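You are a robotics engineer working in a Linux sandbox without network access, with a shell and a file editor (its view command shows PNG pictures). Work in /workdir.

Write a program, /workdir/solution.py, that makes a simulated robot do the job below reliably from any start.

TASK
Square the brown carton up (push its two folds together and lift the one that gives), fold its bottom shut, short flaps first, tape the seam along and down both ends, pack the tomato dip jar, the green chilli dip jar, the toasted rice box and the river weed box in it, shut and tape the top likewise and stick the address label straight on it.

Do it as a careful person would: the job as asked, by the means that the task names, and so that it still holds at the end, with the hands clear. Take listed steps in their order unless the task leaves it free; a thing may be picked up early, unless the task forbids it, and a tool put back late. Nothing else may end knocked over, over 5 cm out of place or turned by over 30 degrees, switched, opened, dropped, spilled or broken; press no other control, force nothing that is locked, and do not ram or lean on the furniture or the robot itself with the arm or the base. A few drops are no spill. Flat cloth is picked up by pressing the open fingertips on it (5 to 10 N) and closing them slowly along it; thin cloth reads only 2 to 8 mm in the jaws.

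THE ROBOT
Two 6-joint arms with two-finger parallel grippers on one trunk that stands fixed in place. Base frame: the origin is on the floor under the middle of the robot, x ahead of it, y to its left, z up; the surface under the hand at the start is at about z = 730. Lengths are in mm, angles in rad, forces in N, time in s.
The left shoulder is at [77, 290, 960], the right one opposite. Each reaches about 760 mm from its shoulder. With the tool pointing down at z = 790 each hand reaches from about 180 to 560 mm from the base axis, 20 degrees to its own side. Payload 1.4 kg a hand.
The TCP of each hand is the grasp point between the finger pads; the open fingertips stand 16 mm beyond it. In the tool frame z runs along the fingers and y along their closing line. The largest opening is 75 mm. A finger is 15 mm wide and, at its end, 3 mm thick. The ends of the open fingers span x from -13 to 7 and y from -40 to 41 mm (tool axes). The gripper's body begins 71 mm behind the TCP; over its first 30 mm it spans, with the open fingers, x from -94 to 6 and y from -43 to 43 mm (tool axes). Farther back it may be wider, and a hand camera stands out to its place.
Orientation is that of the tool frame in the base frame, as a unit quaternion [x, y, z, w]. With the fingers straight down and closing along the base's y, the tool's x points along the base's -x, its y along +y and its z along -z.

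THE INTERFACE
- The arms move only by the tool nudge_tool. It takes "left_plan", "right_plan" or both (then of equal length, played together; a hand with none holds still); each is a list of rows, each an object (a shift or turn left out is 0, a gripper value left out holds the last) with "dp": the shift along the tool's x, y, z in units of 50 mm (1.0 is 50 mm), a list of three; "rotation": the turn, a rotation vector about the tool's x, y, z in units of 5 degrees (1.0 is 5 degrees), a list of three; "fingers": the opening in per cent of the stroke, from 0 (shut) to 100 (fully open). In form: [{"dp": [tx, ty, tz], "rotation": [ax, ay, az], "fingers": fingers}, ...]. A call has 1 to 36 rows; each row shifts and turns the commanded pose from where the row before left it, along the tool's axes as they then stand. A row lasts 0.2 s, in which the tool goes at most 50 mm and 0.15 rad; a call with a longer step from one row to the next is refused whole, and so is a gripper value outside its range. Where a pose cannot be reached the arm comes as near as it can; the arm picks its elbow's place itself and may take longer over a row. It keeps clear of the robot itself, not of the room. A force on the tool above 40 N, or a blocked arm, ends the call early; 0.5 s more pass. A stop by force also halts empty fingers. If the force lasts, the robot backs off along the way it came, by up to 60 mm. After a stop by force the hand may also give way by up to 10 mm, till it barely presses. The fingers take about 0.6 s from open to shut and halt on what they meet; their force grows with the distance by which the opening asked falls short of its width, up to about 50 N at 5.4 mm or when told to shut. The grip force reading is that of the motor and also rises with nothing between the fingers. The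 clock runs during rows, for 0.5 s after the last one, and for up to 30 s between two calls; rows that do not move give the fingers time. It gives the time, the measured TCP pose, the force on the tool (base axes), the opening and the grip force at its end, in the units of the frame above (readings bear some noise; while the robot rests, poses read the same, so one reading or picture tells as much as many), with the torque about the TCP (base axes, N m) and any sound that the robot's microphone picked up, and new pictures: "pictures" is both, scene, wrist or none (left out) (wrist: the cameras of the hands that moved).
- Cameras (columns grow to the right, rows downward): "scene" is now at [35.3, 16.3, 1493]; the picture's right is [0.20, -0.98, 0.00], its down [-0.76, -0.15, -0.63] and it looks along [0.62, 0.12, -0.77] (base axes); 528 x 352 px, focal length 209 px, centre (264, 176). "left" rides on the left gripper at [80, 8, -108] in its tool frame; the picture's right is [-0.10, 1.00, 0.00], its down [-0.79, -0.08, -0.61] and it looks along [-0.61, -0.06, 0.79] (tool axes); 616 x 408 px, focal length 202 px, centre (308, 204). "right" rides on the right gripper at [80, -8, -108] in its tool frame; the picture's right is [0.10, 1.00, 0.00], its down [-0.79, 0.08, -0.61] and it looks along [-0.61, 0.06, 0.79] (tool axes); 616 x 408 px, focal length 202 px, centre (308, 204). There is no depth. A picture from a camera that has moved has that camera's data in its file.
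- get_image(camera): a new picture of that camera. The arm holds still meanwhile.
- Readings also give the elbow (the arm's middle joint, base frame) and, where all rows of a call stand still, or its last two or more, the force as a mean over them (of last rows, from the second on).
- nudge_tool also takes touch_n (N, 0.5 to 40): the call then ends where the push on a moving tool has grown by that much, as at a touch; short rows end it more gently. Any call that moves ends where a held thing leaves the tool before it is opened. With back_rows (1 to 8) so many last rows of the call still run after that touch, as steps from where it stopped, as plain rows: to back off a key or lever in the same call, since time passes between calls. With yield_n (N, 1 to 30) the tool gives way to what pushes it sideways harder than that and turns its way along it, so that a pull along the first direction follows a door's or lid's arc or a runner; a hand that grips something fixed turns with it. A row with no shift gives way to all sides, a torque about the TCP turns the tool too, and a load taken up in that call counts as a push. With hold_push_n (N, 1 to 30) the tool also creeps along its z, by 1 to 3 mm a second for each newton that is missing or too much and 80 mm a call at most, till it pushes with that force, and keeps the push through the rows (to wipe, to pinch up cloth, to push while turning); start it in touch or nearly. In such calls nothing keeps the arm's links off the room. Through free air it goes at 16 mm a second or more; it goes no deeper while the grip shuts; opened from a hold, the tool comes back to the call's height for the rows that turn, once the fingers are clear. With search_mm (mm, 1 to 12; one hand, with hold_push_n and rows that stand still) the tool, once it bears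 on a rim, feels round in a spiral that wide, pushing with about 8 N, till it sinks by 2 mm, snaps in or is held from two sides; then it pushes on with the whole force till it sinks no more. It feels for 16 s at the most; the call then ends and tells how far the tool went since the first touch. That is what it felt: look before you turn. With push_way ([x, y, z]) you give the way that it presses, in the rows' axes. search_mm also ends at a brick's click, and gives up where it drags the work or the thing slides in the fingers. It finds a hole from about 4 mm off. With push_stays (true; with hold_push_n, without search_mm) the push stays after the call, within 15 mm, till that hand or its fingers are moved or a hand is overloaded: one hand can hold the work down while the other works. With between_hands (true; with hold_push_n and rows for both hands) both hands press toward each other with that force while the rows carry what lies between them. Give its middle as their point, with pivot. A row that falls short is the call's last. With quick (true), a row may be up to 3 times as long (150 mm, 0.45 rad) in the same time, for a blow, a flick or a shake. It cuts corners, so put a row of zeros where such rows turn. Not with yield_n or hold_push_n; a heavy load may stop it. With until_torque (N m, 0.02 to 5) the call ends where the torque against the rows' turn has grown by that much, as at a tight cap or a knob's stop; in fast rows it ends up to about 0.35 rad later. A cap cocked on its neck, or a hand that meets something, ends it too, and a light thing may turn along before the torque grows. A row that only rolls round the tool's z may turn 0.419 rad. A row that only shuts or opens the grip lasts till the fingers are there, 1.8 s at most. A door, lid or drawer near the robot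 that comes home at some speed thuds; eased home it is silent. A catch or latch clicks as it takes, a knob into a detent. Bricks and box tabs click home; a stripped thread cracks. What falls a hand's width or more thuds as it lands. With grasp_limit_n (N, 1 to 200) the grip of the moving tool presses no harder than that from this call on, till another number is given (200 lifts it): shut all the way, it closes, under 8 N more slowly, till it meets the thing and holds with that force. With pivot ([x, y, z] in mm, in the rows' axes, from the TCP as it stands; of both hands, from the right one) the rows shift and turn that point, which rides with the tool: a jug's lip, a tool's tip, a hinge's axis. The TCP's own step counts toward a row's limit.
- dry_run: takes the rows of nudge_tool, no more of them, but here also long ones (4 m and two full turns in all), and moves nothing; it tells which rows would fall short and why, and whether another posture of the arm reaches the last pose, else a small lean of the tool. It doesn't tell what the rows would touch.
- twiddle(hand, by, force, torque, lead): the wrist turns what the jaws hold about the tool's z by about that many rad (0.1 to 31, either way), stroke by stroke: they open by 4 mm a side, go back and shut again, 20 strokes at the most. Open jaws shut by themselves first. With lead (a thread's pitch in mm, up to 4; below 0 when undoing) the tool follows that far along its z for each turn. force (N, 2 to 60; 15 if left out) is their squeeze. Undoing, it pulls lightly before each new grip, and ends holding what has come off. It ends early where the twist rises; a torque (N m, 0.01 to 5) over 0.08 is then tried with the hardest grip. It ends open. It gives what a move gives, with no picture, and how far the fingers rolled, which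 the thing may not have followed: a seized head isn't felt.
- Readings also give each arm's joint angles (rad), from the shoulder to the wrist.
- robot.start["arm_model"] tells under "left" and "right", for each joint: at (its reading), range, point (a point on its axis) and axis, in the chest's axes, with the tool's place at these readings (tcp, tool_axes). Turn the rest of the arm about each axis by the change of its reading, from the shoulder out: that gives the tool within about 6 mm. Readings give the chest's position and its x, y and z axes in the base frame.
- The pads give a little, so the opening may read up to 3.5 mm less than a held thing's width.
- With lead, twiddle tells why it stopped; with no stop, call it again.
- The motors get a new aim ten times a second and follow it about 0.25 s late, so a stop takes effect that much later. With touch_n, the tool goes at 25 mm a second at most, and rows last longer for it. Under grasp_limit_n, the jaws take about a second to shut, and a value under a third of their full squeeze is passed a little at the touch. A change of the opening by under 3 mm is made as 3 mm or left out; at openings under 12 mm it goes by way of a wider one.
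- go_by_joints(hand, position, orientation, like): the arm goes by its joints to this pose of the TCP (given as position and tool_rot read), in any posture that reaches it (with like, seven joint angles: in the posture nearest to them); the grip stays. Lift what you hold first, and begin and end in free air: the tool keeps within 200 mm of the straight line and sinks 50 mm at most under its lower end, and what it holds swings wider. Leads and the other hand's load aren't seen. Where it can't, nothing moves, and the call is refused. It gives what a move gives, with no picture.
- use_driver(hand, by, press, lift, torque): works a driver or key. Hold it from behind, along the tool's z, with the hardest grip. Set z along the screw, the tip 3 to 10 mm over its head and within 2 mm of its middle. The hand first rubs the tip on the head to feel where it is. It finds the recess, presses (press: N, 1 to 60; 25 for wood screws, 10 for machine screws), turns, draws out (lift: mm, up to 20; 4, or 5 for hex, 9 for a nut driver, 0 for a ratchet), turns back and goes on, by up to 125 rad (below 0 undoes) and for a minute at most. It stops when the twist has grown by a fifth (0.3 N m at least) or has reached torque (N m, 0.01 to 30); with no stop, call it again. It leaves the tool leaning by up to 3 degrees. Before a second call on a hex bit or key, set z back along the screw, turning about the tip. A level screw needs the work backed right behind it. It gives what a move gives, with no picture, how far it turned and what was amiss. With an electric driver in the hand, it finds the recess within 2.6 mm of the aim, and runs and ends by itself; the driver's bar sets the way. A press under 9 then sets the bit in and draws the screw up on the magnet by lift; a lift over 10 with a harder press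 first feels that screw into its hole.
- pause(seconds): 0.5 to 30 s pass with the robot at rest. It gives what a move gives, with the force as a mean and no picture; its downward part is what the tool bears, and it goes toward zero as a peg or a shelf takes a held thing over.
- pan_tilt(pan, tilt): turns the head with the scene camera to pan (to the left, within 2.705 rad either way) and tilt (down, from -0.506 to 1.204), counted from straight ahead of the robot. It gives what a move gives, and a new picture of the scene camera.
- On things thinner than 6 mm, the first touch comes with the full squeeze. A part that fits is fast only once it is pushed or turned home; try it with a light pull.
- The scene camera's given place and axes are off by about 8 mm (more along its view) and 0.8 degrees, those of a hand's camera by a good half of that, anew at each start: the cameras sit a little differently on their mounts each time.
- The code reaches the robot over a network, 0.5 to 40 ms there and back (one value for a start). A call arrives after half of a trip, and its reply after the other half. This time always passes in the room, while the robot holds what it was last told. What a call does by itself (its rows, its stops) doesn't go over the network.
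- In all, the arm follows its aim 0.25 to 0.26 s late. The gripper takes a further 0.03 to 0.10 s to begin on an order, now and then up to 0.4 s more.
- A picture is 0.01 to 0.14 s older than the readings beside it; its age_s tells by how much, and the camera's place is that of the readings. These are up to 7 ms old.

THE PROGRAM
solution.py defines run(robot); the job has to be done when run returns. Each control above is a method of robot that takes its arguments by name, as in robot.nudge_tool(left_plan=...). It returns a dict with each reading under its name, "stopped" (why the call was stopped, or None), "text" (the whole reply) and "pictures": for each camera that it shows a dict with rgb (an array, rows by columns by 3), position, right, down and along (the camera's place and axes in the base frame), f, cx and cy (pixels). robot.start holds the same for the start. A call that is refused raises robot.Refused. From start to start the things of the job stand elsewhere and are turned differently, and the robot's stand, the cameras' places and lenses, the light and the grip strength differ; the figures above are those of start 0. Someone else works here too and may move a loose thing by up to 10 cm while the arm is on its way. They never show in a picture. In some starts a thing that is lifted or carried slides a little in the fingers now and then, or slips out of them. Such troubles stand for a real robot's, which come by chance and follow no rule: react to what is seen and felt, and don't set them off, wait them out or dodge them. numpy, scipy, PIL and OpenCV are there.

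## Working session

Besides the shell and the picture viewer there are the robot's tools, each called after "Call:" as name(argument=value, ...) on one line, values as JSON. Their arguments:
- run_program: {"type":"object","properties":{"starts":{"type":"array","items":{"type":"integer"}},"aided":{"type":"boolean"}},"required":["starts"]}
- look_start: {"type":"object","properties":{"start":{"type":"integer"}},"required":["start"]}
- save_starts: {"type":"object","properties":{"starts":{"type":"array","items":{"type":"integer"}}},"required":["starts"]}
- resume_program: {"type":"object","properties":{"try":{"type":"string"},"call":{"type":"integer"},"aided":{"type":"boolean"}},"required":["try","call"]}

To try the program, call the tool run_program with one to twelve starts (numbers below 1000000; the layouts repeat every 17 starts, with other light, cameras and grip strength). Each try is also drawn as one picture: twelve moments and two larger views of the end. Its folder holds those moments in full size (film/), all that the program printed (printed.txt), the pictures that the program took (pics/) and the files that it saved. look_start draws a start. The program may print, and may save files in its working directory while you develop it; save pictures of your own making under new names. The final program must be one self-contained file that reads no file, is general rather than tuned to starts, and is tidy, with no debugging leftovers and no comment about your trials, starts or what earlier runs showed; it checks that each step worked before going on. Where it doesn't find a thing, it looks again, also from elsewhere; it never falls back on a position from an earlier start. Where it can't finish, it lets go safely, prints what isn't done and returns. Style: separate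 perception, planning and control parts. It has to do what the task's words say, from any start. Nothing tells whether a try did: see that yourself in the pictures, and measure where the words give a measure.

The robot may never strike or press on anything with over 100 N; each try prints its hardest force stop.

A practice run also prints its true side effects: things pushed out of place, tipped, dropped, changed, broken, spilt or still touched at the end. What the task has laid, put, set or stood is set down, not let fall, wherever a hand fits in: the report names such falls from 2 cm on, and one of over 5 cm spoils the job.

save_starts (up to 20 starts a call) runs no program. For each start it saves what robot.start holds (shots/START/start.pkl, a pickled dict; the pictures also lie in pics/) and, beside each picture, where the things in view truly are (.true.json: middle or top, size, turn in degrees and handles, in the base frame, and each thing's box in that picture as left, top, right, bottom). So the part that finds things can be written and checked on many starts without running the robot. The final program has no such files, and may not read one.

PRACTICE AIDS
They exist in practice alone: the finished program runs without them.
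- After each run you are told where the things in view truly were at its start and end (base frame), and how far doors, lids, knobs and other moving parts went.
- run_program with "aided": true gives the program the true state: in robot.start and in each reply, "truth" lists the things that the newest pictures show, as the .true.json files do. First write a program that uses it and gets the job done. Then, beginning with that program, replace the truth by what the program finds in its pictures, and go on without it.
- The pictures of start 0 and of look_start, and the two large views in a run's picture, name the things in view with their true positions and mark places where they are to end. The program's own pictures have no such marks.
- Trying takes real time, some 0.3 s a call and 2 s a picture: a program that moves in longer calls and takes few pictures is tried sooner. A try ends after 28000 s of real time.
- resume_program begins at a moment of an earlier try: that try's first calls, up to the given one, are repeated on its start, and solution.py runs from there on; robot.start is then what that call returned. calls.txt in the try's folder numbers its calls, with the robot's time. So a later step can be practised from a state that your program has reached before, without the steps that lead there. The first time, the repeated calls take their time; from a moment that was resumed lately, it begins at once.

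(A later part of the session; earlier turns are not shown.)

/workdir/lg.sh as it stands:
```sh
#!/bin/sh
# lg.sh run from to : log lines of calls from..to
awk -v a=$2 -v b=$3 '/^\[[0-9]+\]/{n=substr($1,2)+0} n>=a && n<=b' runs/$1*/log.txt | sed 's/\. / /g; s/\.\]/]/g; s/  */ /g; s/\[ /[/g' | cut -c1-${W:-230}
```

```bash
cd /workdir && W=200 ./lg.sh 079 202 244
```

```text
[202] L [528 -76 945] lag[2 -2 -4] w2.6
[203] R [610 -282 966] lag[0 1 -0] w0.0
[204] TRUE carton [494 -159 854] yaw -51 Y[-0 0 -100] sh 85 Bb=-10
[205] R [611 -281 966] lag[-0 1 -1] w0.0
[206] TRUE carton [494 -160 854] yaw -51 Y[-0 0 -100] sh 85 Bb=-10
[207] L [530 -77 949] lag[0 -2 -7] p[-0 -0 -6] F[0 0 9] w2.6 R [607 -274 948] lag[-1 1 2] w0.0
[208] TRUE carton [494 -160 854] yaw -51 Y[0 -0 -100] sh 85 Bb=-10
[209] L [529 -78 948] lag[2 -0 -6] p[1 -2 -6] F[-6 4 5] w2.6 R [587 -241 950] lag[-3 -1 6] p[-1 2 -3] F[4 -2 3] w0.0
[210] TRUE carton [477 -129 854] yaw -52 Y[-0 0 -100] sh 72 Rb=13 Bb=-10
[211] L [526 -80 948] lag[4 2 -6] p[1 -2 -6] F[-4 4 6] w2.6 R [573 -218 944] lag[-9 3 3] p[-1 2 -2] F[6 -1 1] w0.0
[212] TRUE carton [470 -121 854] yaw -53 Y[0 -0 -100] sh 68 Rb=29 Bb=-10 Bt=-3
[213] L [525 -81 948] lag[5 2 -6] p[1 -2 -6] F[-3 3 6] w2.8 R [571 -215 943] lag[-18 11 -6] p[-1 2 -3] F[4 -4 4] w0.0
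[214] TRUE carton [469 -122 854] yaw -53 Y[-0 -0 -100] sh 68 Rb=31 Bb=-11 Bt=-3
[215] L [525 -81 949] lag[5 2 -7] p[2 -2 -6] F[1 2 10] w2.8 R [569 -215 941] lag[-19 12 -7] p[-2 2 -5] F[4 -3 5] w0.0
[216] TRUE carton [469 -122 854] yaw -53 Y[-0 -0 -100] sh 68 Rb=32 Bb=-11 Bt=-3
[217] L [524 -81 948] lag[6 2 -6] p[2 -3 -6] F[-0 4 8] w2.8 R [568 -213 941] lag[-18 12 -7] p[-2 3 -6] F[3 -5 3] w0.0
[218] TRUE carton [468 -123 854] yaw -53 Y[0 -0 -100] sh 69 Rb=34 Bb=-12 Bt=-4
[219] L [524 -81 947] lag[6 2 -5] p[2 -3 -6] F[-3 5 7] w2.8 R [567 -213 940] lag[-19 13 -8] p[-2 3 -7] F[4 -6 6] w0.0
[220] TRUE carton [468 -124 854] yaw -54 Y[-0 -0 -100] sh 69 Rb=34 Bb=-12 Bt=-4
[221] L [524 -81 947] lag[7 2 -5] p[2 -4 -6] F[-6 7 6] w2.8 R [567 -211 940] lag[-19 11 -9] p[-2 4 -8] F[6 -5 8] w0.0
[222] TRUE carton [467 -124 854] yaw -54 Y[0 -0 -100] sh 69 Rb=36 Bb=-12 Bt=-4
[223] L [523 -80 947] lag[7 1 -5] p[3 -4 -6] F[-3 5 8] w2.8 R [566 -210 939] lag[-19 11 -9] p[-3 4 -9] F[5 -7 8] w0.0
[224] TRUE carton [467 -124 854] yaw -54 Y[-0 -0 -100] sh 69 Rb=36 Bb=-13 Bt=-4
[225] L [524 -79 947] lag[7 1 -5] p[3 -4 -6] F[0 2 8] w2.8 R [566 -209 939] lag[-20 11 -10] p[-3 4 -10] F[7 -6 11] w0.0
[226] TRUE carton [467 -124 854] yaw -54 Y[-0 -0 -100] sh 69 Rb=38 Bb=-13 Bt=-4
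[227] L [522 -79 946] lag[8 0 -4] p[3 -5 -6] F[-5 8 6] w2.8 R [564 -209 938] lag[-17 12 -9] p[-3 5 -11] F[7 -7 11] w0.0
[228] TRUE carton [466 -125 854] yaw -54 Y[-0 -0 -100] sh 70 Rb=38 Bb=-14 Bt=-5
[229] L [523 -79 947] lag[7 0 -5] p[3 -5 -6] F[1 4 9] w2.8 R [564 -208 938] lag[-19 12 -11] p[-3 5 -13] F[6 -7 13] w0.0
[230] TRUE carton [466 -125 854] yaw -54 Y[-0 -0 -100] sh 70 Rb=39 Bb=-14 Bt=-5
[231] L [523 -79 946] lag[8 0 -4] p[3 -5 -6] F[-2 6 9] w2.8 R [564 -209 938] lag[-18 13 -10] p[-3 5 -13] F[6 -8 11] w0.0
[232] TRUE carton [466 -125 854] yaw -54 Y[-0 -0 -100] sh 70 Rb=39 Bb=-14 Bt=-5
[233] L [522 -79 945] lag[8 -0 -4] p[3 -5 -6] F[-1 6 10] w2.8 R [563 -208 937] lag[-18 12 -10] p[-3 5 -13] F[4 -9 12] w0.0
[234] TRUE carton [465 -125 854] yaw -54 Y[-0 -0 -100] sh 70 Rb=39 Bb=-14 Bt=-5
[235] L [522 -79 946] lag[8 0 -4] p[3 -5 -6] F[-2 7 8] w2.8 R [563 -209 937] lag[-19 13 -11] p[-3 5 -13] F[4 -8 13] w0.0
[236] TRUE carton [465 -125 854] yaw -54 Y[-0 0 -100] sh 70 Rb=40 Bb=-14 Bt=-5
[237] L [522 -79 946] lag[8 1 -5] p[3 -5 -6] F[-4 7 7] w2.8 R [563 -209 937] lag[-18 13 -10] p[-3 5 -13] F[6 -7 12] w0.0
[238] TRUE carton [465 -126 854] yaw -54 Y[-0 0 -100] sh 70 Rb=40 Bb=-14 Bt=-5
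[239] L [522 -79 946] lag[8 -0 -4] p[3 -5 -6] F[1 4 10] w2.8 R [563 -209 937] lag[-18 13 -11] p[-3 5 -13] F[4 -7 14] w0.0
[240] TRUE carton [465 -126 854] yaw -54 Y[-0 -0 -100] sh 70 Rb=40 Bb=-14 Bt=-5
[241] L [522 -78 945] lag[8 -0 -3] p[3 -5 -6] F[-4 7 6] w2.8 R [563 -209 937] lag[-18 14 -10] p[-3 5 -13] F[5 -8 12] w0.0
[242] TRUE carton [465 -126 854] yaw -54 Y[0 -0 -100] sh 70 Rb=40 Bb=-14 Bt=-5
[243] L [522 -79 946] lag[8 -0 -4] p[3 -5 -6] F[-4 9 7] w2.8 R [563 -209 937] lag[-18 14 -10] p[-3 5 -13] F[5 -8 12] w0.0
[244] TRUE carton [465 -126 854] yaw -54 Y[-0 0 -100] sh 70 Rb=40 Bb=-14 Bt=-5
[244] Traceback (most recent call last):
 File "solution.py", line 2552, in run
 try: main(j)
 ~~~~^^^
 File "solution.py", line 2569, in main
 j.fold_flaps('bottom'); j.mark('folded')
 ~~~~~~~~~~~~^^^^^^^^^^
 File "solution.py", line 2330, in fold_flaps
 self.push_flap(right, ClosingPlanner.OVERBENT)
 ~~~~~~~~~~~~~~^^^^^^^^^^^^^^^^^^^^^^^^^^^^^^^^
 File "solution.py", line 2363, in push_flap
 raise Trouble(f"the {fold.wall} flap did not go down")
<run_path>.Trouble: the right flap did not go down

[244] !! Trouble('the right flap did not go down') fold_flaps:2330 push_flap:2363
```

```bash
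cd /workdir && cat src/40_control.py src/50_hands.py
```

```text
# ======================================================================
# Control
# ======================================================================

class Arm:
    """One arm's state: what it was told, and where it truly is."""

    def __init__(self, name, start):
        self.name = name
        chain = Chain(name, start["arm_model"][name])
        reading = self.reading(start)
        self.model = ArmModel(chain, reading.inverse() * View(name, start["pictures"][name]).given)
        self.read(start)
        self.fingers = 100 * min(1, self.width / 75)
        self.load, self.held, self.holds = (0.0, np.zeros(3)), None, None
        self.forget_command()

    def reading(self, reply):
        rotation = Rotation.from_quat(reply[self.name + "_tool_rot"]).as_matrix()
        return Pose(reply[self.name + "_position"], rotation)

    def read(self, reply):
        chain = self.model.chain
        q = np.array(reply[self.name + "_joint angles"])[chain.JOINTS]
        self.read_pose = self.reading(reply)
        self.q_read = q + np.clip(chain.inverse(self.read_pose)[0] - q, -0.001, 0.001)
        self.force = np.array(reply[self.name + "_ft_force"], float)
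        self.width = reply[self.name + "_grip_width"]

    def forget_command(self):
        """Take the arm's present place for its command."""
        self.command, self.q_command = self.read_pose, self.q_read
        self.q_goal = self.model.true_joints(self.q_read)
        self.lead, self.push = np.zeros(6), np.zeros(3)
        self.trim, self.adrift, self.told_fingers = np.zeros(6), True, None

    def carrying(self, q):
        """How far the joints must lead to bear what the hand holds."""
        weight, at = self.load
        return self.model.torques(q, weight * Z, at) * self.model.GIVE if weight else 0

    @property
    def q_flexed(self):
        """The read joints, with the links' flex under the present load."""
        model = self.model
        load = (self.q_command - self.q_read) * model.STIFFNESS
        load -= np.clip(load, -0.04 * model.STIFFNESS ** 0.6, 0.04 * model.STIFFNESS ** 0.6)
        return self.q_read + model.sag(self.q_read) - load * model.FLEX

    @property
    def q(self):
        return self.q_flexed + self.model.calibration[:6]

    @property
    def pose(self):
        return self.model.forward(self.q)

    @property
    def goal(self):
        return self.model.forward(self.q_goal)

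    @property
    def busy(self):
        return self.holds is not None or bool(self.push.any())

    @property
    def opening(self):
        """The opening that the fingers have, or will have."""
        return max(self.width, 0.75 * self.fingers)

    def balls(self, poses=None, opening=None):
        """The balls that fill the arm at its goal, or at each of some poses."""
        q = self.q_goal if poses is None else self.model.inverse(Pose.stack(poses))[0]
        return body_balls(self.model, q, self.opening if opening is None else opening, self.held)

    def error(self, at=FINGERTIP):
        """The force that would bring a point of the tool to its goal."""
        return self.model.stiffness(self.q, at) @ (self.goal(at) - self.pose(at))

    def lead_of(self, push, at):
        """How far the command must lead the tool to exert a force."""
        return norm(np.linalg.solve(self.model.stiffness(self.q, at), push))

    @property
    def lag(self):
        """From where the tool is to where it should be."""
        return self.goal.p - self.pose.p


class Go:
    """A waypoint: a pose or joint angles, the opening in mm, and a force to exert."""

    def __init__(self, to=None, opening=None, push=None, at=FINGERTIP):
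        self.to, self.opening, self.push, self.at = to, opening, push, at


class Rig:
    """Moves the arms in true coordinates and takes calibrated pictures."""

    def __init__(self, robot):
        self.robot = robot
        self.left, self.right = Arm("left", robot.start), Arm("right", robot.start)
        self.arms = {"left": self.left, "right": self.right}
        self.calibration = Calibration({name: arm.model for name, arm in self.arms.items()})
        self.balances = {name: View(name, picture).balance() for name, picture in robot.start["pictures"].items()}
        self.heard = ""

    def call(self, control, **arguments):
        try:
            reply = getattr(self.robot, control)(**arguments)
        except self.robot.Refused as refusal:
            raise Trouble(f"the robot refused a call: {refusal}") from None
        if "left_position" in reply:
            for arm in self.arms.values():
                arm.read(reply)
        self.heard += "".join(line for line in reply["text"].splitlines() if line.startswith("heard"))
        return reply

    def look(self, camera):
        view = View(camera, self.call("get_image", camera=camera)["pictures"][camera])
        if camera in self.arms:
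            view.q, view.opening = self.arms[camera].q_flexed, self.arms[camera].width
        view.pose = self.calibration.camera(view)
        view.cast, view.table_level = self.balances[camera]
        view.blockers = np.vstack([np.column_stack(body_balls(arm.model, arm.q, arm.width, arm.held))
                                   for arm in self.arms.values()])
        return view

    def move(self, left=None, right=None, speed=150, spin=0.6, rest=0, **options):
        """Lead one or both arms through waypoints together."""
        ways = {arm: way if isinstance(way, list) else [way]
                for arm, way in ((self.left, left), (self.right, right)) if way is not None}
        steps = {arm: [(arm.q_goal, arm.lead, arm.fingers)] for arm in ways}
        for i in range(max(map(len, ways.values()))):
            legs = {arm: way[i] if i < len(way) else Go() for arm, way in ways.items()}
            legs = {arm: leg if isinstance(leg, Go) else Go(leg) for arm, leg in legs.items()}
            count = max(self.rows_needed(arm, steps[arm][-1], leg, speed / 5, spin / 5)
                        for arm, leg in legs.items())
            for arm, leg in legs.items():
                steps[arm] += self.interpolate(arm, steps[arm][-1], leg, count)
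                arm.push = arm.push if leg.push is None else leg.push
        steps = {arm: rows[1:] + rows[-1:] * rest for arm, rows in steps.items()}
        for first in range(0, len(next(iter(steps.values()))), 36):
            self.play({arm: rows[first:first + 36] for arm, rows in steps.items()}, options)

    @staticmethod
    def lead_for(arm, q, leg, lead):
        if leg.push is None:
            return lead
        return arm.model.torques(q, leg.push, leg.at) * arm.model.GIVE

    @staticmethod
    def joints_along(arm, q, leg, parts):
        if leg.to is None:
            return np.tile(q, (len(parts), 1))
        if isinstance(leg.to, np.ndarray):
            return q + (leg.to - q) * parts[:, None]
        joints, margin = arm.model.inverse(arm.model.forward(q).towards(leg.to, parts))
        if margin[parts > 0].min() < -0.08:
            raise Trouble(f"the {arm.name} hand cannot reach a place")
        return joints

    def rows_needed(self, arm, before, leg, shift, angle):
        q, lead, _ = before
        parts = np.linspace(0, 1, 9)
        joints = self.joints_along(arm, q, leg, parts)
        joints = joints + lead + (self.lead_for(arm, joints, leg, lead) - lead) * parts[:, None]
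        poses = arm.model.forward(joints)
        length, turned = 8 * np.max(poses[:-1].gap(poses[1:]), 1)
        swing = 8 * np.abs(np.diff(joints, axis=0)).max()
        return max(1, int(np.ceil(max(length / shift, turned / angle, swing / 0.25) - 1e-6)))

    def interpolate(self, arm, before, leg, count):
        q, lead, fingers = before
        if leg.opening is not None:
            fingers = float(np.clip(leg.opening / 0.75, 0, 100))
        parts = np.arange(1, count + 1) / count
        joints = self.joints_along(arm, q, leg, parts)
        leads = lead + (self.lead_for(arm, joints, leg, lead) - lead) * parts[:, None]
        return [(q, lead, fingers) for q, lead in zip(joints, leads)]

    def play(self, steps, options):
        plans, ends = {}, {}
        for arm, rows in steps.items():
            plan, command, fingers, chain = [], arm.command, arm.told_fingers, arm.model.chain
            for q, lead, opening in rows:
                q_command = np.clip(arm.model.read_joints(q) + lead + arm.carrying(q) + arm.trim,
                                    chain.low + 0.003, chain.high - 0.003)
                pose = chain.forward(q_command)
                length, angle = command.gap(pose)
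                pose = command.towards(pose, min(1, 49 / (length + 1e-6), 0.148 / (angle + 1e-6)))
                step = command.inverse() * pose
                plan.append({"dp": (step.p / 50).tolist(),
                             "rotation": (np.degrees(log_rot(step.R)) / 5).tolist()})
                if opening != fingers:
                    plan[-1]["fingers"] = fingers = opening
                command = pose
            plans[arm.name + "_plan"], ends[arm] = plan, (command, q_command, *rows[-1])
        reply = self.call("nudge_tool", **plans, **options)
        stopped = reply["stopped"] or ("out of reach" if "out of reach" in reply["text"] else None)
        for arm, end in ends.items():
            arm.command, arm.q_command, arm.q_goal, arm.lead, arm.fingers = end
            arm.told_fingers = arm.fingers
            if stopped:
                arm.forget_command()
        if stopped:
            raise Trouble(f"a move ended early: {stopped}")

    def anchor(self, arm):
        """In free air, give the command as an absolute pose: stops and limits make it drift."""
        arm.trim, arm.adrift = np.zeros(6), False
        arm.q_command = arm.model.read_joints(arm.q_goal) + arm.carrying(arm.q_goal)
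        arm.command = arm.model.chain.forward(arm.q_command)
        self.call("go_by_joints", hand=arm.name, position=arm.command.p.tolist(),
                  orientation=Rotation.from_matrix(arm.command.R).as_quat().tolist(),
                  like=np.insert(arm.q_command, 2, 0).tolist())

    def settle(self, *arms, within=1.0, tries=3):
        """In free air, make up for friction and load till the tools are at their goals."""
        for _ in range(tries):
            late = [arm for arm in arms if np.linalg.norm(arm.lag) > within]
            if not late:
                return
            for arm in late:
                arm.trim = np.clip(arm.trim + 0.9 * (arm.q_goal - arm.q), -0.2, 0.2)
            self.move(**{arm.name: Go() for arm in late})

    def bear(self, speed=120, **legs):
        """Move tools that rest on something and change their forces, in steps that the robot allows."""
        arms = {self.arms[name]: leg for name, leg in legs.items()}
        before = {arm: (arm.goal, arm.push) for arm in arms}
        steps = max(arm.lead_of(leg.push - arm.push, leg.at) / (26 if arm.lead_of(leg.push, leg.at) < 70 else 13)
                    for arm, leg in arms.items())
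        for part in np.linspace(0, 1, 2 + int(steps))[1:]:
            self.move(speed=speed, **{arm.name: Go(arms[arm].to and pose.towards(arms[arm].to, part), arms[arm].opening,
                                                   push + (arms[arm].push - push) * part, arms[arm].at)
                                      for arm, (pose, push) in before.items()})

    def grip(self, arm, opening, **options):
        self.move(**{arm.name: Go(opening=opening)}, rest=1, **options)


class Hands:
    """The moves that all steps are made of."""

    def __init__(self, rig):
        self.rig, self.left, self.right = rig, rig.left, rig.right
        self.world = World()
        self.eyes, self.plan = Eyes(rig, self.world), ClosingPlanner(self.world, rig.left, rig.right)

    def move(self, arm, way, **options):
        self.rig.move(**{arm.name: way}, **options)

    def move_all(self, ways, **options):
        self.rig.move(**{arm.name: way for arm, way in ways.items()}, **options)

    def bear(self, legs, **options):
        self.rig.bear(**{arm.name: leg for arm, leg in legs.items()}, **options)

    def go(self, arm, to, opening=None, **room):
        """Take a hand through free air to a pose or a posture."""
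        q = to if isinstance(to, np.ndarray) else arm.model.inverse(to)[0]
        widest = arm.opening if opening is None else max(opening, arm.opening)
        if np.abs(q - arm.q_goal).max() < 0.01 and opening is None:
            return
        way = self.plan.space(arm, widest, **room).route(arm.q_goal, q)
        self.move(arm, [Go(posture, opening) for posture in way], speed=230, spin=0.7)
        if arm.adrift or np.abs(arm.q_goal - arm.q + arm.trim).max() > 0.02 or arm.trim.any():
            self.rig.anchor(arm)

    def park(self, *arms):
        for arm in arms:
            self.go(arm, Planner.PARKS[arm.name])

    def locate(self, thing, *arms, **options):
        """A thing as it is now. If it is not seen, the hands make way and then look for it themselves."""
        seen = self.eyes.find(thing, *arms, **options)
        idle = [arm for arm in (self.right, self.left) if not arm.busy]
        if not seen and idle:
            self.park(*idle)
            seen = self.eyes.find(thing, **options)
        for arm in idle * (not seen):
            for q in self.plan.lookouts(arm, thing.pose.p, 2, (220, 380), 30):
                self.go(arm, q)
                seen = seen or self.eyes.find(thing, arm, **options)
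            self.park(arm)
            if seen:
                break
        if not seen:
            raise Trouble(f"the {thing.name} was not found")
        return seen

    def approach(self, name, plan, **options):
        """Bring hands to their places before a thing, anew if it is then seen elsewhere.

        The plan takes the thing and gives what was chosen, and a function that gives for
        the thing a waypoint for each hand. Returns the thing and what was chosen."""
        for _ in range(4):
            thing = self.world[name]
            chosen, hover = plan(thing)
            legs = hover(thing)
            self.park(*[arm for arm in (self.left, self.right) if arm not in legs and not arm.busy])
            for arm, leg in legs.items():
                self.go(arm, leg.to, leg.opening)
            goals = [arm.q_goal for arm in legs]
            seen = self.locate(thing, *legs, **options)
            length, angle = thing.pose.gap(seen.pose)
            if length < 14 and angle < 0.14 and all(arm.q_goal is q for arm, q in zip(legs, goals)):
                self.move_all(hover(seen), speed=80)
                self.rig.settle(*legs)
                return seen, chosen
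        raise Trouble(f"the {name} does not stay in its place")

    def drag(self, start, goal, touches, force):
        """Press fingertips on a thing that they hover over, and lead its frame from a start to a goal."""
        def legs(frame, height, pushes):
            return {arm.name: Go(touch.pose(frame, height * Z), push=pushes[arm], at=touch.tip) for arm, touch in touches.items()}
        weight = {arm: -force * Z for arm in touches}
        self.rig.move(**legs(start, 0, {arm: 0 * Z for arm in touches}), speed=50)
        self.rig.bear(**legs(start, 0, weight))
        count = 1 + int(max(norm(goal(touch.point) - start(touch.point)) for touch in touches.values()) / 30)
        frames = [slide(start, goal, part) for part in np.linspace(0, 1, count + 1)]
        friction = dict.fromkeys(touches, 0.4 * force)
        for before, after in zip(frames, frames[1:]):
            ways = {arm: unit(after(touch.point) - before(touch.point) + 1e-6 * X) for arm, touch in touches.items()}
            self.rig.move(**legs(after, 0, {arm: weight[arm] + friction[arm] * ways[arm] for arm in touches}), speed=80)
            for arm, touch in touches.items():
                friction[arm] = np.clip(friction[arm] + 0.7 * arm.error(touch.tip) @ ways[arm], 0, force)
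        self.rig.bear(**{arm.name: Go(arm.pose, push=0 * Z, at=touch.tip) for arm, touch in touches.items()})
        self.move_all({arm: arm.goal.moved(30 * Z) for arm in touches})

    def grasp(self, thing, hold):
        """Close in on a thing that the hand hovers before, and grip it."""
        arm, pose = hold.arm, thing.pose * hold.pose
        self.move(arm, pose.backed(20), speed=110)
        self.rig.settle(arm, within=1.5, tries=1)
        self.move(arm, pose, speed=60)
        self.rig.grip(arm, 0, grasp_limit_n=thing.SQUEEZE)

    def pick(self, good, hold):
        arm = hold.arm
        self.grasp(good, hold)
        if abs(arm.width - 2 * good.shape[0].half[0] + 4) > 9:
            self.release(hold)
            raise Trouble(f"the grip missed the {good.name}")
        hold = Hold(arm, good.pose.inverse() * arm.pose, min(hold.opening, 64), hold.way_in)
        arm.holds, arm.held = (good, hold), good.balls(arm.pose)
        del self.world.things[good.name]
        self.move(arm, arm.pose.moved(30 * Z), speed=80)
        return hold

    def set_down(self, good, hold, goal, height=30):
        """Carry a good to a pose and let it go there."""
        arm, pose = hold.arm, goal * hold.settled(0.5)
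        self.go(arm, pose.moved(height * Z))
        self.rig.settle(arm, within=1.5)
        self.move(arm, pose.moved(-3 * Z), speed=50)
        self.release(hold)
        return self.world.put(good.at(goal))

    def release(self, hold):
        arm = hold.arm
        self.rig.grip(arm, hold.opening)
        arm.holds, arm.held, arm.load = None, None, (0.0, np.zeros(3))
        self.move(arm, arm.goal.backed(hold.way_in), speed=110)

    def grip_card(self, hold):
        self.rig.grip(hold.arm, 0, grasp_limit_n=Carton.SQUEEZE)
        if not 1.0 < hold.arm.width < 6:
            self.release(hold)
            raise Trouble("the grip missed the flap")
        hold.arm.holds = (self.world["carton"], hold)
```

```bash
cd /workdir && sed -n 1,135p src/10_geometry.py | grep -v '^\s*$' | grep -n 'def \|class \|^[A-Z]' ; sed -n 215,540p src/10_geometry.py
```

```text
9:TABLE = 730.0
10:PLATE_FRONT, PLATE_TOP = 175.0, 896.0
11:X, Y, Z = np.eye(3)
12:class Trouble(Exception):
14:def vec(*values):
16:def norm(v):
18:def unit(v):
20:def cross(a, b):
22:def apply(R, v):
25:def about(axis, radians):
34:def rx(degrees):
36:def ry(degrees):
38:def rz(degrees):
40:def sin(degrees):
42:def cos(degrees):
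44:def exp_rot(v):
46:def log_rot(R):
48:def wrap(degrees, period=360):
50:def heading(v):
52:def axes(z, x):
57:def down(yaw=0, pitch=0, roll=0):
60:def grid(*ranges):
63:class Pose:
65:    def __init__(self, p=(0, 0, 0), R=np.eye(3)):
72:    def stack(poses, axis=0):
75:    def __mul__(self, other):
77:    def __call__(self, points):
79:    def __getitem__(self, index):
81:    def inverse(self):
84:    def local(self, points):
        tool = wrist @ about(0, self.side * q[5]) @ self.TOOL
        points = self.base + np.cumsum(np.stack(
            [0 * yaw[..., 0], self.SHOULDER * yaw[..., 0], self.UPPER * upper[..., 2],
             fore @ self.FORE, self.WRIST * link[..., 0], 0 * yaw[..., 0]], -2), -2)
        directions = np.stack([self.side * yaw[..., 2], yaw[..., 1], yaw[..., 1], yaw[..., 1],
                               -self.side * link[..., 2], self.side * wrist[..., 0]], -2)
        return Pose(points[..., 5, :] + tool @ self.HAND, tool), points, directions

    def forward(self, q):
        return self.links(q)[0]

    def inverse(self, pose):
        """Joint angles for poses, regardless of their ranges, and the reach that is to spare."""
        wrist = pose(-self.HAND) - self.base
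        yaw = np.arctan2(wrist[..., 1], wrist[..., 0])
        R = about(2, -yaw) @ pose.R @ self.TOOL.T
        pitch = np.arctan2(-R[..., 2, 0], R[..., 0, 0])
        swing = np.arcsin(np.clip(R[..., 1, 0], -1, 1))
        roll = np.arctan2(-R[..., 1, 2], R[..., 1, 1])
        ahead = norm(wrist[..., :2]) - self.SHOULDER - self.WRIST * np.cos(pitch)
        up = wrist[..., 2] + self.WRIST * np.sin(pitch)
        span, fore = np.hypot(ahead, up), norm(self.FORE)
        bend = np.arccos(np.clip((span ** 2 - self.UPPER ** 2 - fore ** 2) / (2 * self.UPPER * fore), -1, 1))
        shoulder = np.arctan2(ahead, up) - np.arctan2(fore * np.sin(bend), self.UPPER + fore * np.cos(bend))
        elbow = bend + np.arctan2(self.FORE[2], self.FORE[0])
        q = [self.side * yaw, shoulder, elbow, pitch - shoulder - elbow + np.pi / 2,
             np.pi / 2 - self.side * swing, self.side * roll]
        return np.stack(q, -1), self.UPPER + fore - span


class ArmModel:
    """The true arm: the chain with its calibration, its flex and its camera's mount."""
    STIFFNESS = vec(80, 80, 80, 10.5, 10.5, 10.5)
    FLEX = 0.15 / STIFFNESS
    GIVE = 1 / STIFFNESS + FLEX
    SAG = np.radians([0, 0.3, 0.4, 1.0, 1.0, 0])
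    SPREAD = np.concatenate([np.radians([0.6, 0.5, 0.9, 3.5, 2.5, 1.3]), [20] * 3,
                             [3, 3, 6], np.radians([0.5] * 3)])

    def __init__(self, chain, mount):
        self.chain, self.given_mount = chain, mount
        self.calibration = np.zeros(15)

    def sag(self, q):
        tool, points, directions = self.chain.links(q)
        hand, forearm = tool((-40, 0, -110))[..., None, :], points[..., 2:4, :].mean(-2, keepdims=True)
        lever = -cross(directions, hand - points)[..., 2]
        lever[..., :3] -= cross(directions, forearm - points)[..., :3, 2]
        return self.SAG * lever / 300

    def true_joints(self, q_read):
        return q_read + self.calibration[:6] + self.sag(q_read)

    def read_joints(self, q):
        return q - self.calibration[:6] - self.sag(q)

    def links(self, q):
        tool, points, directions = self.chain.links(q)
        shift = self.calibration[6:9]
        return tool.moved(shift), points + shift, directions

    def forward(self, q):
        return self.links(q)[0]

    def inverse(self, pose):
        """Joint angles for poses, and how far (rad) they stay within the arm's limits."""
        q, spare = self.chain.inverse(pose.moved(-self.calibration[6:9]))
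        return q, np.minimum(self.margin(q), spare / 80)

    def margin(self, q):
        offset = self.calibration[:6]
        return np.minimum(q - self.chain.low - np.maximum(offset, 0),
                          self.chain.high + np.minimum(offset, 0) - q).min(-1)

    def torques(self, q, force, at=(0, 0, 0)):
        """Joint torques with which a point of the tool exerts a force."""
        tool, points, directions = self.links(q)
        return cross(directions, tool(at)[..., None, :] - points) @ np.asarray(force, float) / 1000

    def stiffness(self, q, at):
        """Force per mm at a point of the tool."""
        levers = self.torques(q, np.eye(3), at)
        return np.linalg.inv(1000 * levers.T @ (levers * self.GIVE[:, None]))

    def mount(self, calibration=None):
        c = self.calibration if calibration is None else calibration
        return self.given_mount * Pose(c[9:12], exp_rot(c[12:15]))

    def camera(self, q_sagged, calibration):
        tool = self.chain.forward(q_sagged + calibration[:6]).moved(calibration[6:9])
        return tool * self.mount(calibration)


class Solid:
    """A box, or an upright cylinder, about the origin of its pose."""
    CORNERS = np.column_stack(grid((-1, 1), (-1, 1), (-1, 1)))

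    def __init__(self, pose, size, cylinder=False):
        self.pose, self.half, self.cylinder = pose, vec(*size) / 2, cylinder

    def placed(self, pose):
        return Solid(pose * self.pose, 2 * self.half, self.cylinder)

    def distance(self, points):
        local = np.abs(self.pose.local(points))
        if self.cylinder:
            local[..., 0], local[..., 1] = np.hypot(local[..., 0], local[..., 1]), 0
        beyond = local - self.half
        return norm(np.maximum(beyond, 0)) + np.minimum(beyond.max(-1), 0)

    def hides(self, eye, points):
        """Whether the solid stands between an eye and each of some points."""
        start = self.pose.local(eye)
        way = self.pose.local(points) - start + 1e-9
        first, second = (-self.half - start) / way, (self.half - start) / way
        entry, leaving = np.minimum(first, second).max(-1), np.maximum(first, second).min(-1)
        return (entry < leaving) & (leaving > 0) & (entry < 0.98)

    def vertices(self):
        if self.cylinder:
            angle, z = grid(range(0, 360, 15), (-1, 1))
            return self.pose(np.column_stack([1.005 * cos(angle), 1.005 * sin(angle), z]) * self.half)
        return self.pose(self.CORNERS * self.half)

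    def balls(self, spacing=30):
        """Balls (x, y, z, radius) that stand in for the solid while it is carried."""
        radius = min(self.half.min(), spacing / 2)
        points = np.column_stack(grid(*[np.linspace(radius - h, h - radius, 1 + int(np.ceil(
            2 * (h - radius) / spacing))) for h in self.half]))
        if self.cylinder:
            points[:, :2] *= np.minimum(1, (self.half[0] - radius) / (norm(points[:, :2]) + 1e-6))[:, None]
        return np.column_stack([self.pose(points), np.full(len(points), radius)])


class Cloud:
    """A set of balls (x, y, z, radius) that serves as a solid."""

    def __init__(self, balls):
        self.balls = balls

    def placed(self, pose):
        return Cloud(np.column_stack([pose(self.balls[:, :3]), self.balls[:, 3]]))

    def distance(self, points):
        centres = self.balls[:, :3]
        squares = (points ** 2).sum(-1)[..., None] + (centres ** 2).sum(-1) - 2 * points @ centres.T
        return (np.sqrt(np.maximum(squares, 0)) - self.balls[:, 3]).min(-1)


def block(xs, ys, zs):
    """The box that spans three ranges."""
    low, high = vec(xs, ys, zs).T
    return Solid(Pose((low + high) / 2), high - low)


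def distance(solids, points):
    """The distance of each point from the nearest of some solids."""
    return np.min([solid.distance(points) for solid in solids] + [np.full(np.shape(points)[:-1], 500.0)], 0)


class Thing:
    """A rigid thing: the solids that fill it, and those (marks) that show its paints."""
    PRINT, SQUEEZE = 0.0, 200.0

    def __init__(self, name, shape, paints=(), marks=None, turns=range(0, 180, 15)):
        self.name, self.shape, self.paints, self.turns = name, shape, paints, turns
        self.marks, self.pose = marks or shape, on_table(0, 0, 0)

    def at(self, pose):
        other = copy.copy(self)
        other.pose = pose
        return other

    def changed(self, change):
        return self.at(twisted(self.pose, change))

    def bodies(self):
        return [self.pose(mark.vertices()) for mark in self.marks]

    def solids(self):
        return [solid.placed(self.pose) for solid in self.shape]

    def balls(self, frame):
        """Balls that stand in for the thing, in the frame of the hand that carries it."""
        return np.vstack([solid.placed(frame.inverse()).balls(24) for solid in self.solids()])

    def gap(self, solids, poses=None):
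        """How far the thing is from some solids, or would be at each of some poses."""
        balls = np.vstack([solid.balls(36) for solid in self.shape])
        poses = self.pose if poses is None else poses[:, None]
        return (distance(solids, poses(balls[:, :3])) - balls[:, 3]).min(-1) - 5


class Jar(Thing):
    def __init__(self, name, paint):
        super().__init__(name, [Solid(Pose((0, 0, 33)), (52, 52, 66), True)], [paint],
                         [Solid(Pose((0, 0, 58.5)), (43.5, 43.5, 15), True)], turns=[0])


class Packet(Thing):
    """A small box. A white print, so many mm long, parts its paint."""
    PRINT, SQUEEZE = 50.0, 12.0

    def __init__(self, name, paint, size):
        middle = Pose((0, 0, size[2] / 2))
        super().__init__(name, [Solid(middle, size)], [paint, "white"], [Solid(middle, vec(*size) - (1, 1.5, 1))])


GOODS = [Jar("tomato dip jar", "red"), Jar("green chilli dip jar", "green"),
         Packet("river weed box", "teal", (45, 85, 35)), Packet("toasted rice box", "yellow", (45, 75, 40))]


class Label(Thing):
    """The address label. Its y runs along it, away from the end that overhangs the feeder."""
    WIDTH, LENGTH, FEEDER_TOP = 76.0, 114.0, 75.0

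    def __init__(self):
        super().__init__("address label", [Solid(Pose(), (self.WIDTH + 1, self.LENGTH + 1, 0.2))], ["white"])
        self.pose = on_table(0, 0, 0, self.FEEDER_TOP)

    def feeder(self):
        return Thing("label feeder", [block((-60, 60), (-34, 84), (-self.FEEDER_TOP, 0))]).at(self.pose)


class Gun(Thing):
    """The tape gun. Its frame is under its middle as it lies, x toward its head."""
    ROLLER, ROLLER_RADIUS = vec(141, -50, 29), 12.0
    WEIGHT, BALANCE = 4.3, vec(30, -5, 25)
    ROLL, HANDLE = vec(38, 10, 29), vec(-86.5, -17, 29)

    def __init__(self):
        shape = [Solid(Pose(self.ROLL), (105, 105, 56), True), Solid(Pose(self.HANDLE), (134, 22, 36)),
                 Solid(Pose(self.ROLLER), (24, 24, 56), True), Solid(Pose((118, -26, 29), rz(-55)), (50, 20, 56)),
                 Solid(Pose((0, -3, 3)), (70, 50, 6))]
        marks = [Solid(Pose(self.ROLL + (0, 0, 25)), (73, 73, 1), True), Solid(Pose(self.HANDLE), (127.5, 17.5, 29.5))]
        super().__init__("tape gun", shape, ["red"], marks, turns=range(0, 360, 8))


class Carton(Thing):
    """The carton. Its frame lies in the middle of the squared walls: x runs from the
    left wall to the right, y from the bottom to the top, z from front to back."""
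    LENGTH, WIDTH, CARD, FLAP = 210.0, 150.0, 3.5, 75.0
    HINGE = {"front": 48.0, "right": 44.5, "back": 48.0, "left": 44.5}
    ENDS = {"bottom": -1, "top": 1}
    HALF = vec(LENGTH / 2 + CARD, 48 + CARD / 2, WIDTH / 2 + CARD)
    FLAT = 2.1

    def __init__(self, pose=on_table(0, 0, 0, HALF[2] + 2.2), shear=FLAT):
        self.name, self.paints, self.turns = "carton", ["card", "tape"], range(0, 180, 6)
        self.pose, self.shear = pose, shear
        self.flaps = {(wall, end): 0.0 for wall in self.HINGE for end in self.ENDS}

    def folded(self, flaps=(), shear=None):
        other = copy.copy(self)
        other.flaps, other.shear = {**self.flaps, **dict(flaps)}, self.shear if shear is None else shear
        return other

    def changed(self, change):
        """After the pose, a change may go on with the shear and the eight flaps."""
        other = super().changed(change)
        if len(change) == 6:
            return other
        return other.folded(zip(self.flaps, np.add(list(self.flaps.values()), change[7:])), self.shear + change[6])

    def corners(self):
        """The four upright creases: front left, front right, back right, back left."""
        a, b = vec(-self.LENGTH / 2, 0, -self.WIDTH / 2), vec(self.LENGTH / 2, 0, -self.WIDTH / 2)
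        side = self.WIDTH * vec(cos(self.shear), 0, sin(self.shear))
        return [a, b, b + side, a + side]

    def wall(self, name):
        """A wall's frame in the carton's: x along it, y up it, z inward. Also its length."""
        corners, i = self.corners(), list(self.HINGE).index(name)
        a, b = corners[i], corners[(i + 1) % 4]
        R = ry(-(0, self.shear, 180, self.shear + 180)[i])
        return Pose((a + b) / 2 - R[:, 2] * self.CARD / 2, R), norm(b - a)

    def hinge(self, name, end, angle=None):
        sign = self.ENDS[end]
        angle = self.flaps[name, end] if angle is None else angle
        return Pose((0, sign * self.HINGE[name], 0), np.diag([sign, sign, 1.0]) @ rx(angle))

    def flap(self, name, end, angle=None):
        """A flap's frame in the room: at its hinge, y out along it, z to its inner face."""
        return self.pose * self.wall(name)[0] * self.hinge(name, end, angle)

    def panels(self):
        """The twelve boards as solids in the carton's frame."""
        panels = {}
        for name, hinge in self.HINGE.items():
            frame, length = self.wall(name)
            panels[name, "wall"] = Solid(frame, (length, 2 * hinge, self.CARD))
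            for end in self.ENDS:
                panels[name, end] = Solid(frame * self.hinge(name, end) * Pose((0, self.FLAP / 2, 0)),
                                          (length - 2 * self.CARD, self.FLAP, self.CARD))
        return panels

    LOOSE = np.concatenate([[10, 10, 2], np.radians([1.5, 1.5, 6]), [6], [6] * 8])

    def standing(self, place, end):
        """Its pose on a place with that end up: the bottom while all is open, or the top once the bottom is shut."""
        height = self.HINGE["front"] + self.FLAP + 0.5 if end == "bottom" else self.HALF[1]
        return place * Pose(height * Z, rx(90 * self.ENDS[end]))

    @staticmethod
    def long_walls(end):
        """The near and the far wall of the carton at the work place, with that end up."""
        return ("front", "back")[::-Carton.ENDS[end]]

    def pushed_to(self, name, end, tool):
        """The angle to which the shut fingers at a pose have pushed a flap."""
        _, out, inward = self.flap(name, end, 0).local(tool(FINGER)).T
        reach = np.hypot(out, inward)
        angles = np.degrees(np.arctan2(inward, out) + self.CARD / 2 / reach)
        return wrap(angles[reach <= max(self.FLAP, reach.min() + 1)] - 90).max() + 90

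    def outline(self):
        """Points round the flat carton, in its frame."""
        x, y = grid(np.linspace(-105, 255, 9), np.linspace(-123, 123, 7))
        return np.column_stack([x, y, 0 * x + 6 - self.HALF[2]])[(np.abs(x - 75) > 179) | (np.abs(y) > 122)]

    @property
    def shape(self):
        return list(self.panels().values())

    marks = shape
```

```bash
cd /workdir && sed -n 84,135p src/10_geometry.py && cat src/30_planning.py | grep -v '^\s*$'
```

```text
def heading(v):
    return np.degrees(np.arctan2(v[..., 1], v[..., 0]))


def axes(z, x):
    """The frame whose z is given and whose x is nearest to the given one."""
    z = unit(z)
    x = unit(x - z * (x * z).sum(-1, keepdims=True))
    return np.stack(np.broadcast_arrays(x, cross(z, x), z), -1)


def down(yaw=0, pitch=0, roll=0):
    """Fingers down, pitched forward, headed by yaw and rolled about themselves."""
    return rz(yaw) @ ry(-pitch) @ np.diag([-1.0, 1, -1]) @ rz(roll)


def grid(*ranges):
    """All combinations of the values, as one flat array for each range."""
    return [g.ravel().astype(float) for g in np.meshgrid(*ranges, indexing="ij")]


class Pose:
    """A place and an orientation, or an array of them."""

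    def __init__(self, p=(0, 0, 0), R=np.eye(3)):
        p, R = np.asarray(p, float), np.asarray(R, float)
        if p.shape[:-1] != R.shape[:-2]:
            shape = np.broadcast_shapes(p.shape[:-1], R.shape[:-2])
            p, R = np.broadcast_to(p, shape + (3,)), np.broadcast_to(R, shape + (3, 3))
        self.p, self.R = p, R

    @staticmethod
    def stack(poses, axis=0):
        return Pose(np.stack(np.broadcast_arrays(*[pose.p for pose in poses]), axis),
                    np.stack(np.broadcast_arrays(*[pose.R for pose in poses]), axis))

    def __mul__(self, other):
        return Pose(self(other.p), self.R @ other.R)

    def __call__(self, points):
        return apply(self.R, points) + self.p

    def __getitem__(self, index):
        return Pose(self.p[index], self.R[index])

    def inverse(self):
        R = np.swapaxes(self.R, -1, -2)
        return Pose(-apply(R, self.p), R)

    def local(self, points):
        return apply(np.swapaxes(self.R, -1, -2), points - self.p)
# ======================================================================
# Planning
# ======================================================================
def hand_balls(opening):
    """Balls (x, y, z, radius) that fill the gripper, in the tool's frame; fingertips first."""
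    balls = []
    for z, xs, out, radius in ((13, (-9, 2), 1.5, 3), (4, (-14, -6, 2), 1.5, 4), (-10, (-25, -12, 0), 2, 6),
                               (-28, (-44, -24, -3), 5, 9), (-55, (-80, -57, -33, -8), 11, 14)):
        balls += [(x, side * (opening / 2 + out), z, radius) for side in (1, -1) for x in xs]
    balls += [(x, y, -84, 16) for x in (-80, -56, -32, -8) for y in (-29, 0, 29)]
    balls += [(-44, 0, z, 31) for z in (-115, -140, -170)]
    balls += [(x, 0, -118, 10) for x in (0, 25, 50)] + [(86, 0, -116, 24)]
    return np.array(balls, float)
TIP_BALLS, FINGER_BALLS = 10, 22
ARM_RADII = vec(34, 44, 36, 36, 38, 40, 58, 42, 42)
def body_balls(model, q, opening, held=None):
    """Centres and radii of the balls that fill an arm and what it holds."""
    tool, points, directions = model.links(q)
    hand = hand_balls(opening)
    hand = hand if held is None else np.vstack([hand, held])
    centres = tool.p[..., None, :] + hand[:, :3] @ np.swapaxes(tool.R, -1, -2)
    shoulder, elbow, wrist, swivel = np.moveaxis(points[..., 1:5, :], -2, 0)
    arm = [swivel - 68 * model.chain.side * directions[..., 4, :]]
    arm += [wrist + (elbow - wrist) * part for part in (0, 0.2, 0.4, 0.6, 0.8, 1)]
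    arm += [elbow + (shoulder - elbow) * part for part in (0.3, 0.6)]
    return np.concatenate([centres, np.stack(arm, -2)], -2), np.concatenate([hand[:, 3], ARM_RADII])
def distance_to(solids, centres, radii):
    """The least distance of each set of balls from some solids."""
    least = np.full(centres.shape[:-2], 200.0)
    low, high = centres.min(tuple(range(centres.ndim - 1))), centres.max(tuple(range(centres.ndim - 1)))
    for solid in solids:
        reach = np.abs(solid.pose.R) @ solid.half + 120
        if (solid.pose.p + reach > low).all() and (solid.pose.p - reach < high).all():
            least = np.minimum(least, (solid.distance(centres) - radii).min(-1))
    return least
def distance_between(first, second):
    """The least distance between two sets of balls."""
    (a, a_radii), (b, b_radii) = first, second
    squares = (a ** 2).sum(-1)[..., None] + (b ** 2).sum(-1)[..., None, :] - 2 * a @ np.swapaxes(b, -1, -2)
    return (np.sqrt(np.maximum(squares, 0)) - a_radii[:, None] - b_radii).min((-1, -2))
class Space:
    """The room as one arm finds it.
    The whole arm keeps off the solids, and off the balls of the other arm. The first
    few balls of the fingers, and what the hand holds, may touch what is near."""
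    BODY = [Solid(Pose((-20, 0, 868)), (390, 1000, 56)), Solid(Pose((0, 0, 1200)), (80, 80, 620), True)]
    def __init__(self, model, opening, solids, near=(), other=None, held=None, free_balls=TIP_BALLS):
        self.model, self.opening, self.other, self.held = model, opening, other, held
        self.solids, self.near, self.free_balls = [*self.BODY, *solids], list(near), free_balls
    def balls(self, q):
        return body_balls(self.model, q, self.opening, self.held)
    def clearance(self, q):
        centres, radii = self.balls(q)
        least = distance_to(self.solids, centres, radii)
        if self.near:
            rest = np.r_[self.free_balls:len(hand_balls(0)), -len(ARM_RADII):0]
            least = np.minimum(least, distance_to(self.near, centres[..., rest, :], radii[rest]))
        if self.other is not None:
            least = np.minimum(least, distance_between((centres, radii), self.other) - 10)
        return least
    def passable(self, a, b, floor):
        count = 2 + int(np.abs((b - a) * vec(500, 500, 400, 260, 200, 110)).sum() / 22)
        q = np.linspace(a, b, count)
        return (self.clearance(q) >= floor(q)).all()
    def route(self, start, goal):
        """Joint waypoints from start to goal through free air, with room to spare if there is any."""
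        try:
            return self.route_with(18.0, start, goal)
        except Trouble:
            return self.route_with(6.0, start, goal)
    def route_with(self, margin, start, goal):
        ends = np.array([start, goal])
        places, slack = self.model.forward(ends), np.minimum(self.clearance(ends), margin) - 1.5
        def floor(q):
            length, angle = places.gap(self.model.forward(q)[:, None])
            return np.minimum(margin, (slack + 0.1 * (length + 100 * angle)).min(1))
        if self.passable(start, goal, floor):
            return [goal]
        outs, ins = self.escapes(start, floor), self.escapes(goal, floor)
        ways = sorted(([start, a, b, goal] for a in outs for b in ins), key=lambda way: norm(np.diff(way, axis=0)).sum())
        for way in ways:
            if self.passable(way[1], way[2], floor):
                return self.shortened(way, floor)
        way = self.grow_trees(*[max(side, key=lambda q: self.clearance(q)) for side in (outs, ins)], floor)
        return self.shortened([start, *way, goal], floor)
    def escapes(self, q, floor):
        """A posture itself, and those that are freely reached from it by backing and rising."""
        pose = self.model.forward(q)
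        back, up = vec((0, 60, 40, 0, 60, 0), (70, 0, 70, 140, 140, 220))
        joints, margin = self.model.inverse(pose.backed(back[:, None]).moved(up[:, None] * Z))
        return [q] + [other for other in joints[margin > 0.03] if self.passable(q, other, floor)]
    def grow_trees(self, start, goal, floor):
        trees, random = [([start], [None]), ([goal], [None])], np.random.default_rng(0)
        low = np.maximum(np.minimum(start, goal) - 0.9, self.model.chain.low + 0.1)
        high = np.minimum(np.maximum(start, goal) + 0.9, self.model.chain.high - 0.1)
        def extend(tree, target, step):
            nodes, parents = tree
            i = int(np.argmin(norm(np.array(nodes) - target)))
            q = nodes[i] + (target - nodes[i]) * min(1, step / (norm(target - nodes[i]) + 1e-9))
            if not self.passable(nodes[i], q, floor):
                return False
            nodes.append(q)
            parents.append(i)
            return True
        def branch(tree):
            i, way = len(tree[0]) - 1, []
            while i is not None:
                way.append(tree[0][i])
                i = tree[1][i]
            return way
        for n in range(600):
            one, other = trees[n % 2], trees[1 - n % 2]
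            target = random.uniform(low, high)
            if n % 4 < 2:
                target = np.clip(random.normal(one[0][random.integers(len(one[0]))], 0.25), low, high)
            if extend(one, target, 0.4) and extend(other, one[0][-1], 9):
                return branch(trees[0])[::-1] + branch(trees[1])[1:]
        raise Trouble("no free way for the arm was found")
    def shortened(self, way, floor):
        short, i = [], 0
        while i < len(way) - 1:
            i = next(j for j in range(len(way) - 1, i, -1) if j == i + 1 or self.passable(way[i], way[j], floor))
            short.append(way[i])
        return short
class Demand:
    """Rows of tool poses that an arm has to reach, with so much room (mm) and so much play (rad)."""
    def __init__(self, space, poses, room=15.0, play=0.25):
        self.space, self.room = space, room
        self.q, margin = space.model.inverse(Pose.stack(poses, 1))
        self.suppleness = np.minimum(margin.min(1) / play, 1)
        self.suppleness[np.abs(np.diff(self.q, axis=1)).max((1, 2), initial=0) > 2.0] = -1
    def roominess(self, rows):
        return self.space.clearance(self.q[rows]).min(1) / self.room
def ranked(demands, cost, count=1):
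    """The best few rows that meet all demands, each with its score: 1 at best, less its cost."""
    merit = np.min([demand.suppleness for demand in demands], 0)
    cost = np.broadcast_to(cost, merit.shape)
    order = np.nonzero((merit > 0) & np.isfinite(cost))[0]
    order, best = order[np.argsort((cost - merit)[order], kind="stable")], []
    for first in range(0, len(order), 60):
        rows = order[first:first + 60]
        if len(best) == count and (merit - cost)[rows[0]] <= best[-1][1]:
            break
        for demand in demands:
            if len(rows):
                merit[rows] = np.minimum(merit[rows], demand.roominess(rows))
                rows = rows[merit[rows] > 0]
        best = sorted(best + list(zip(rows, (merit - cost)[rows])), key=lambda pair: -pair[1])[:count]
    return best
def best_of(options, what):
    """The rest of the option whose first item, its score, is the highest."""
    if not options:
        raise Trouble(f"no way was found to {what}")
    return max(options, key=lambda option: option[0])[1:]
def choose(what, demands, cost):
    return best_of([(score, row) for row, score in ranked(demands, cost)], what)[0]
```

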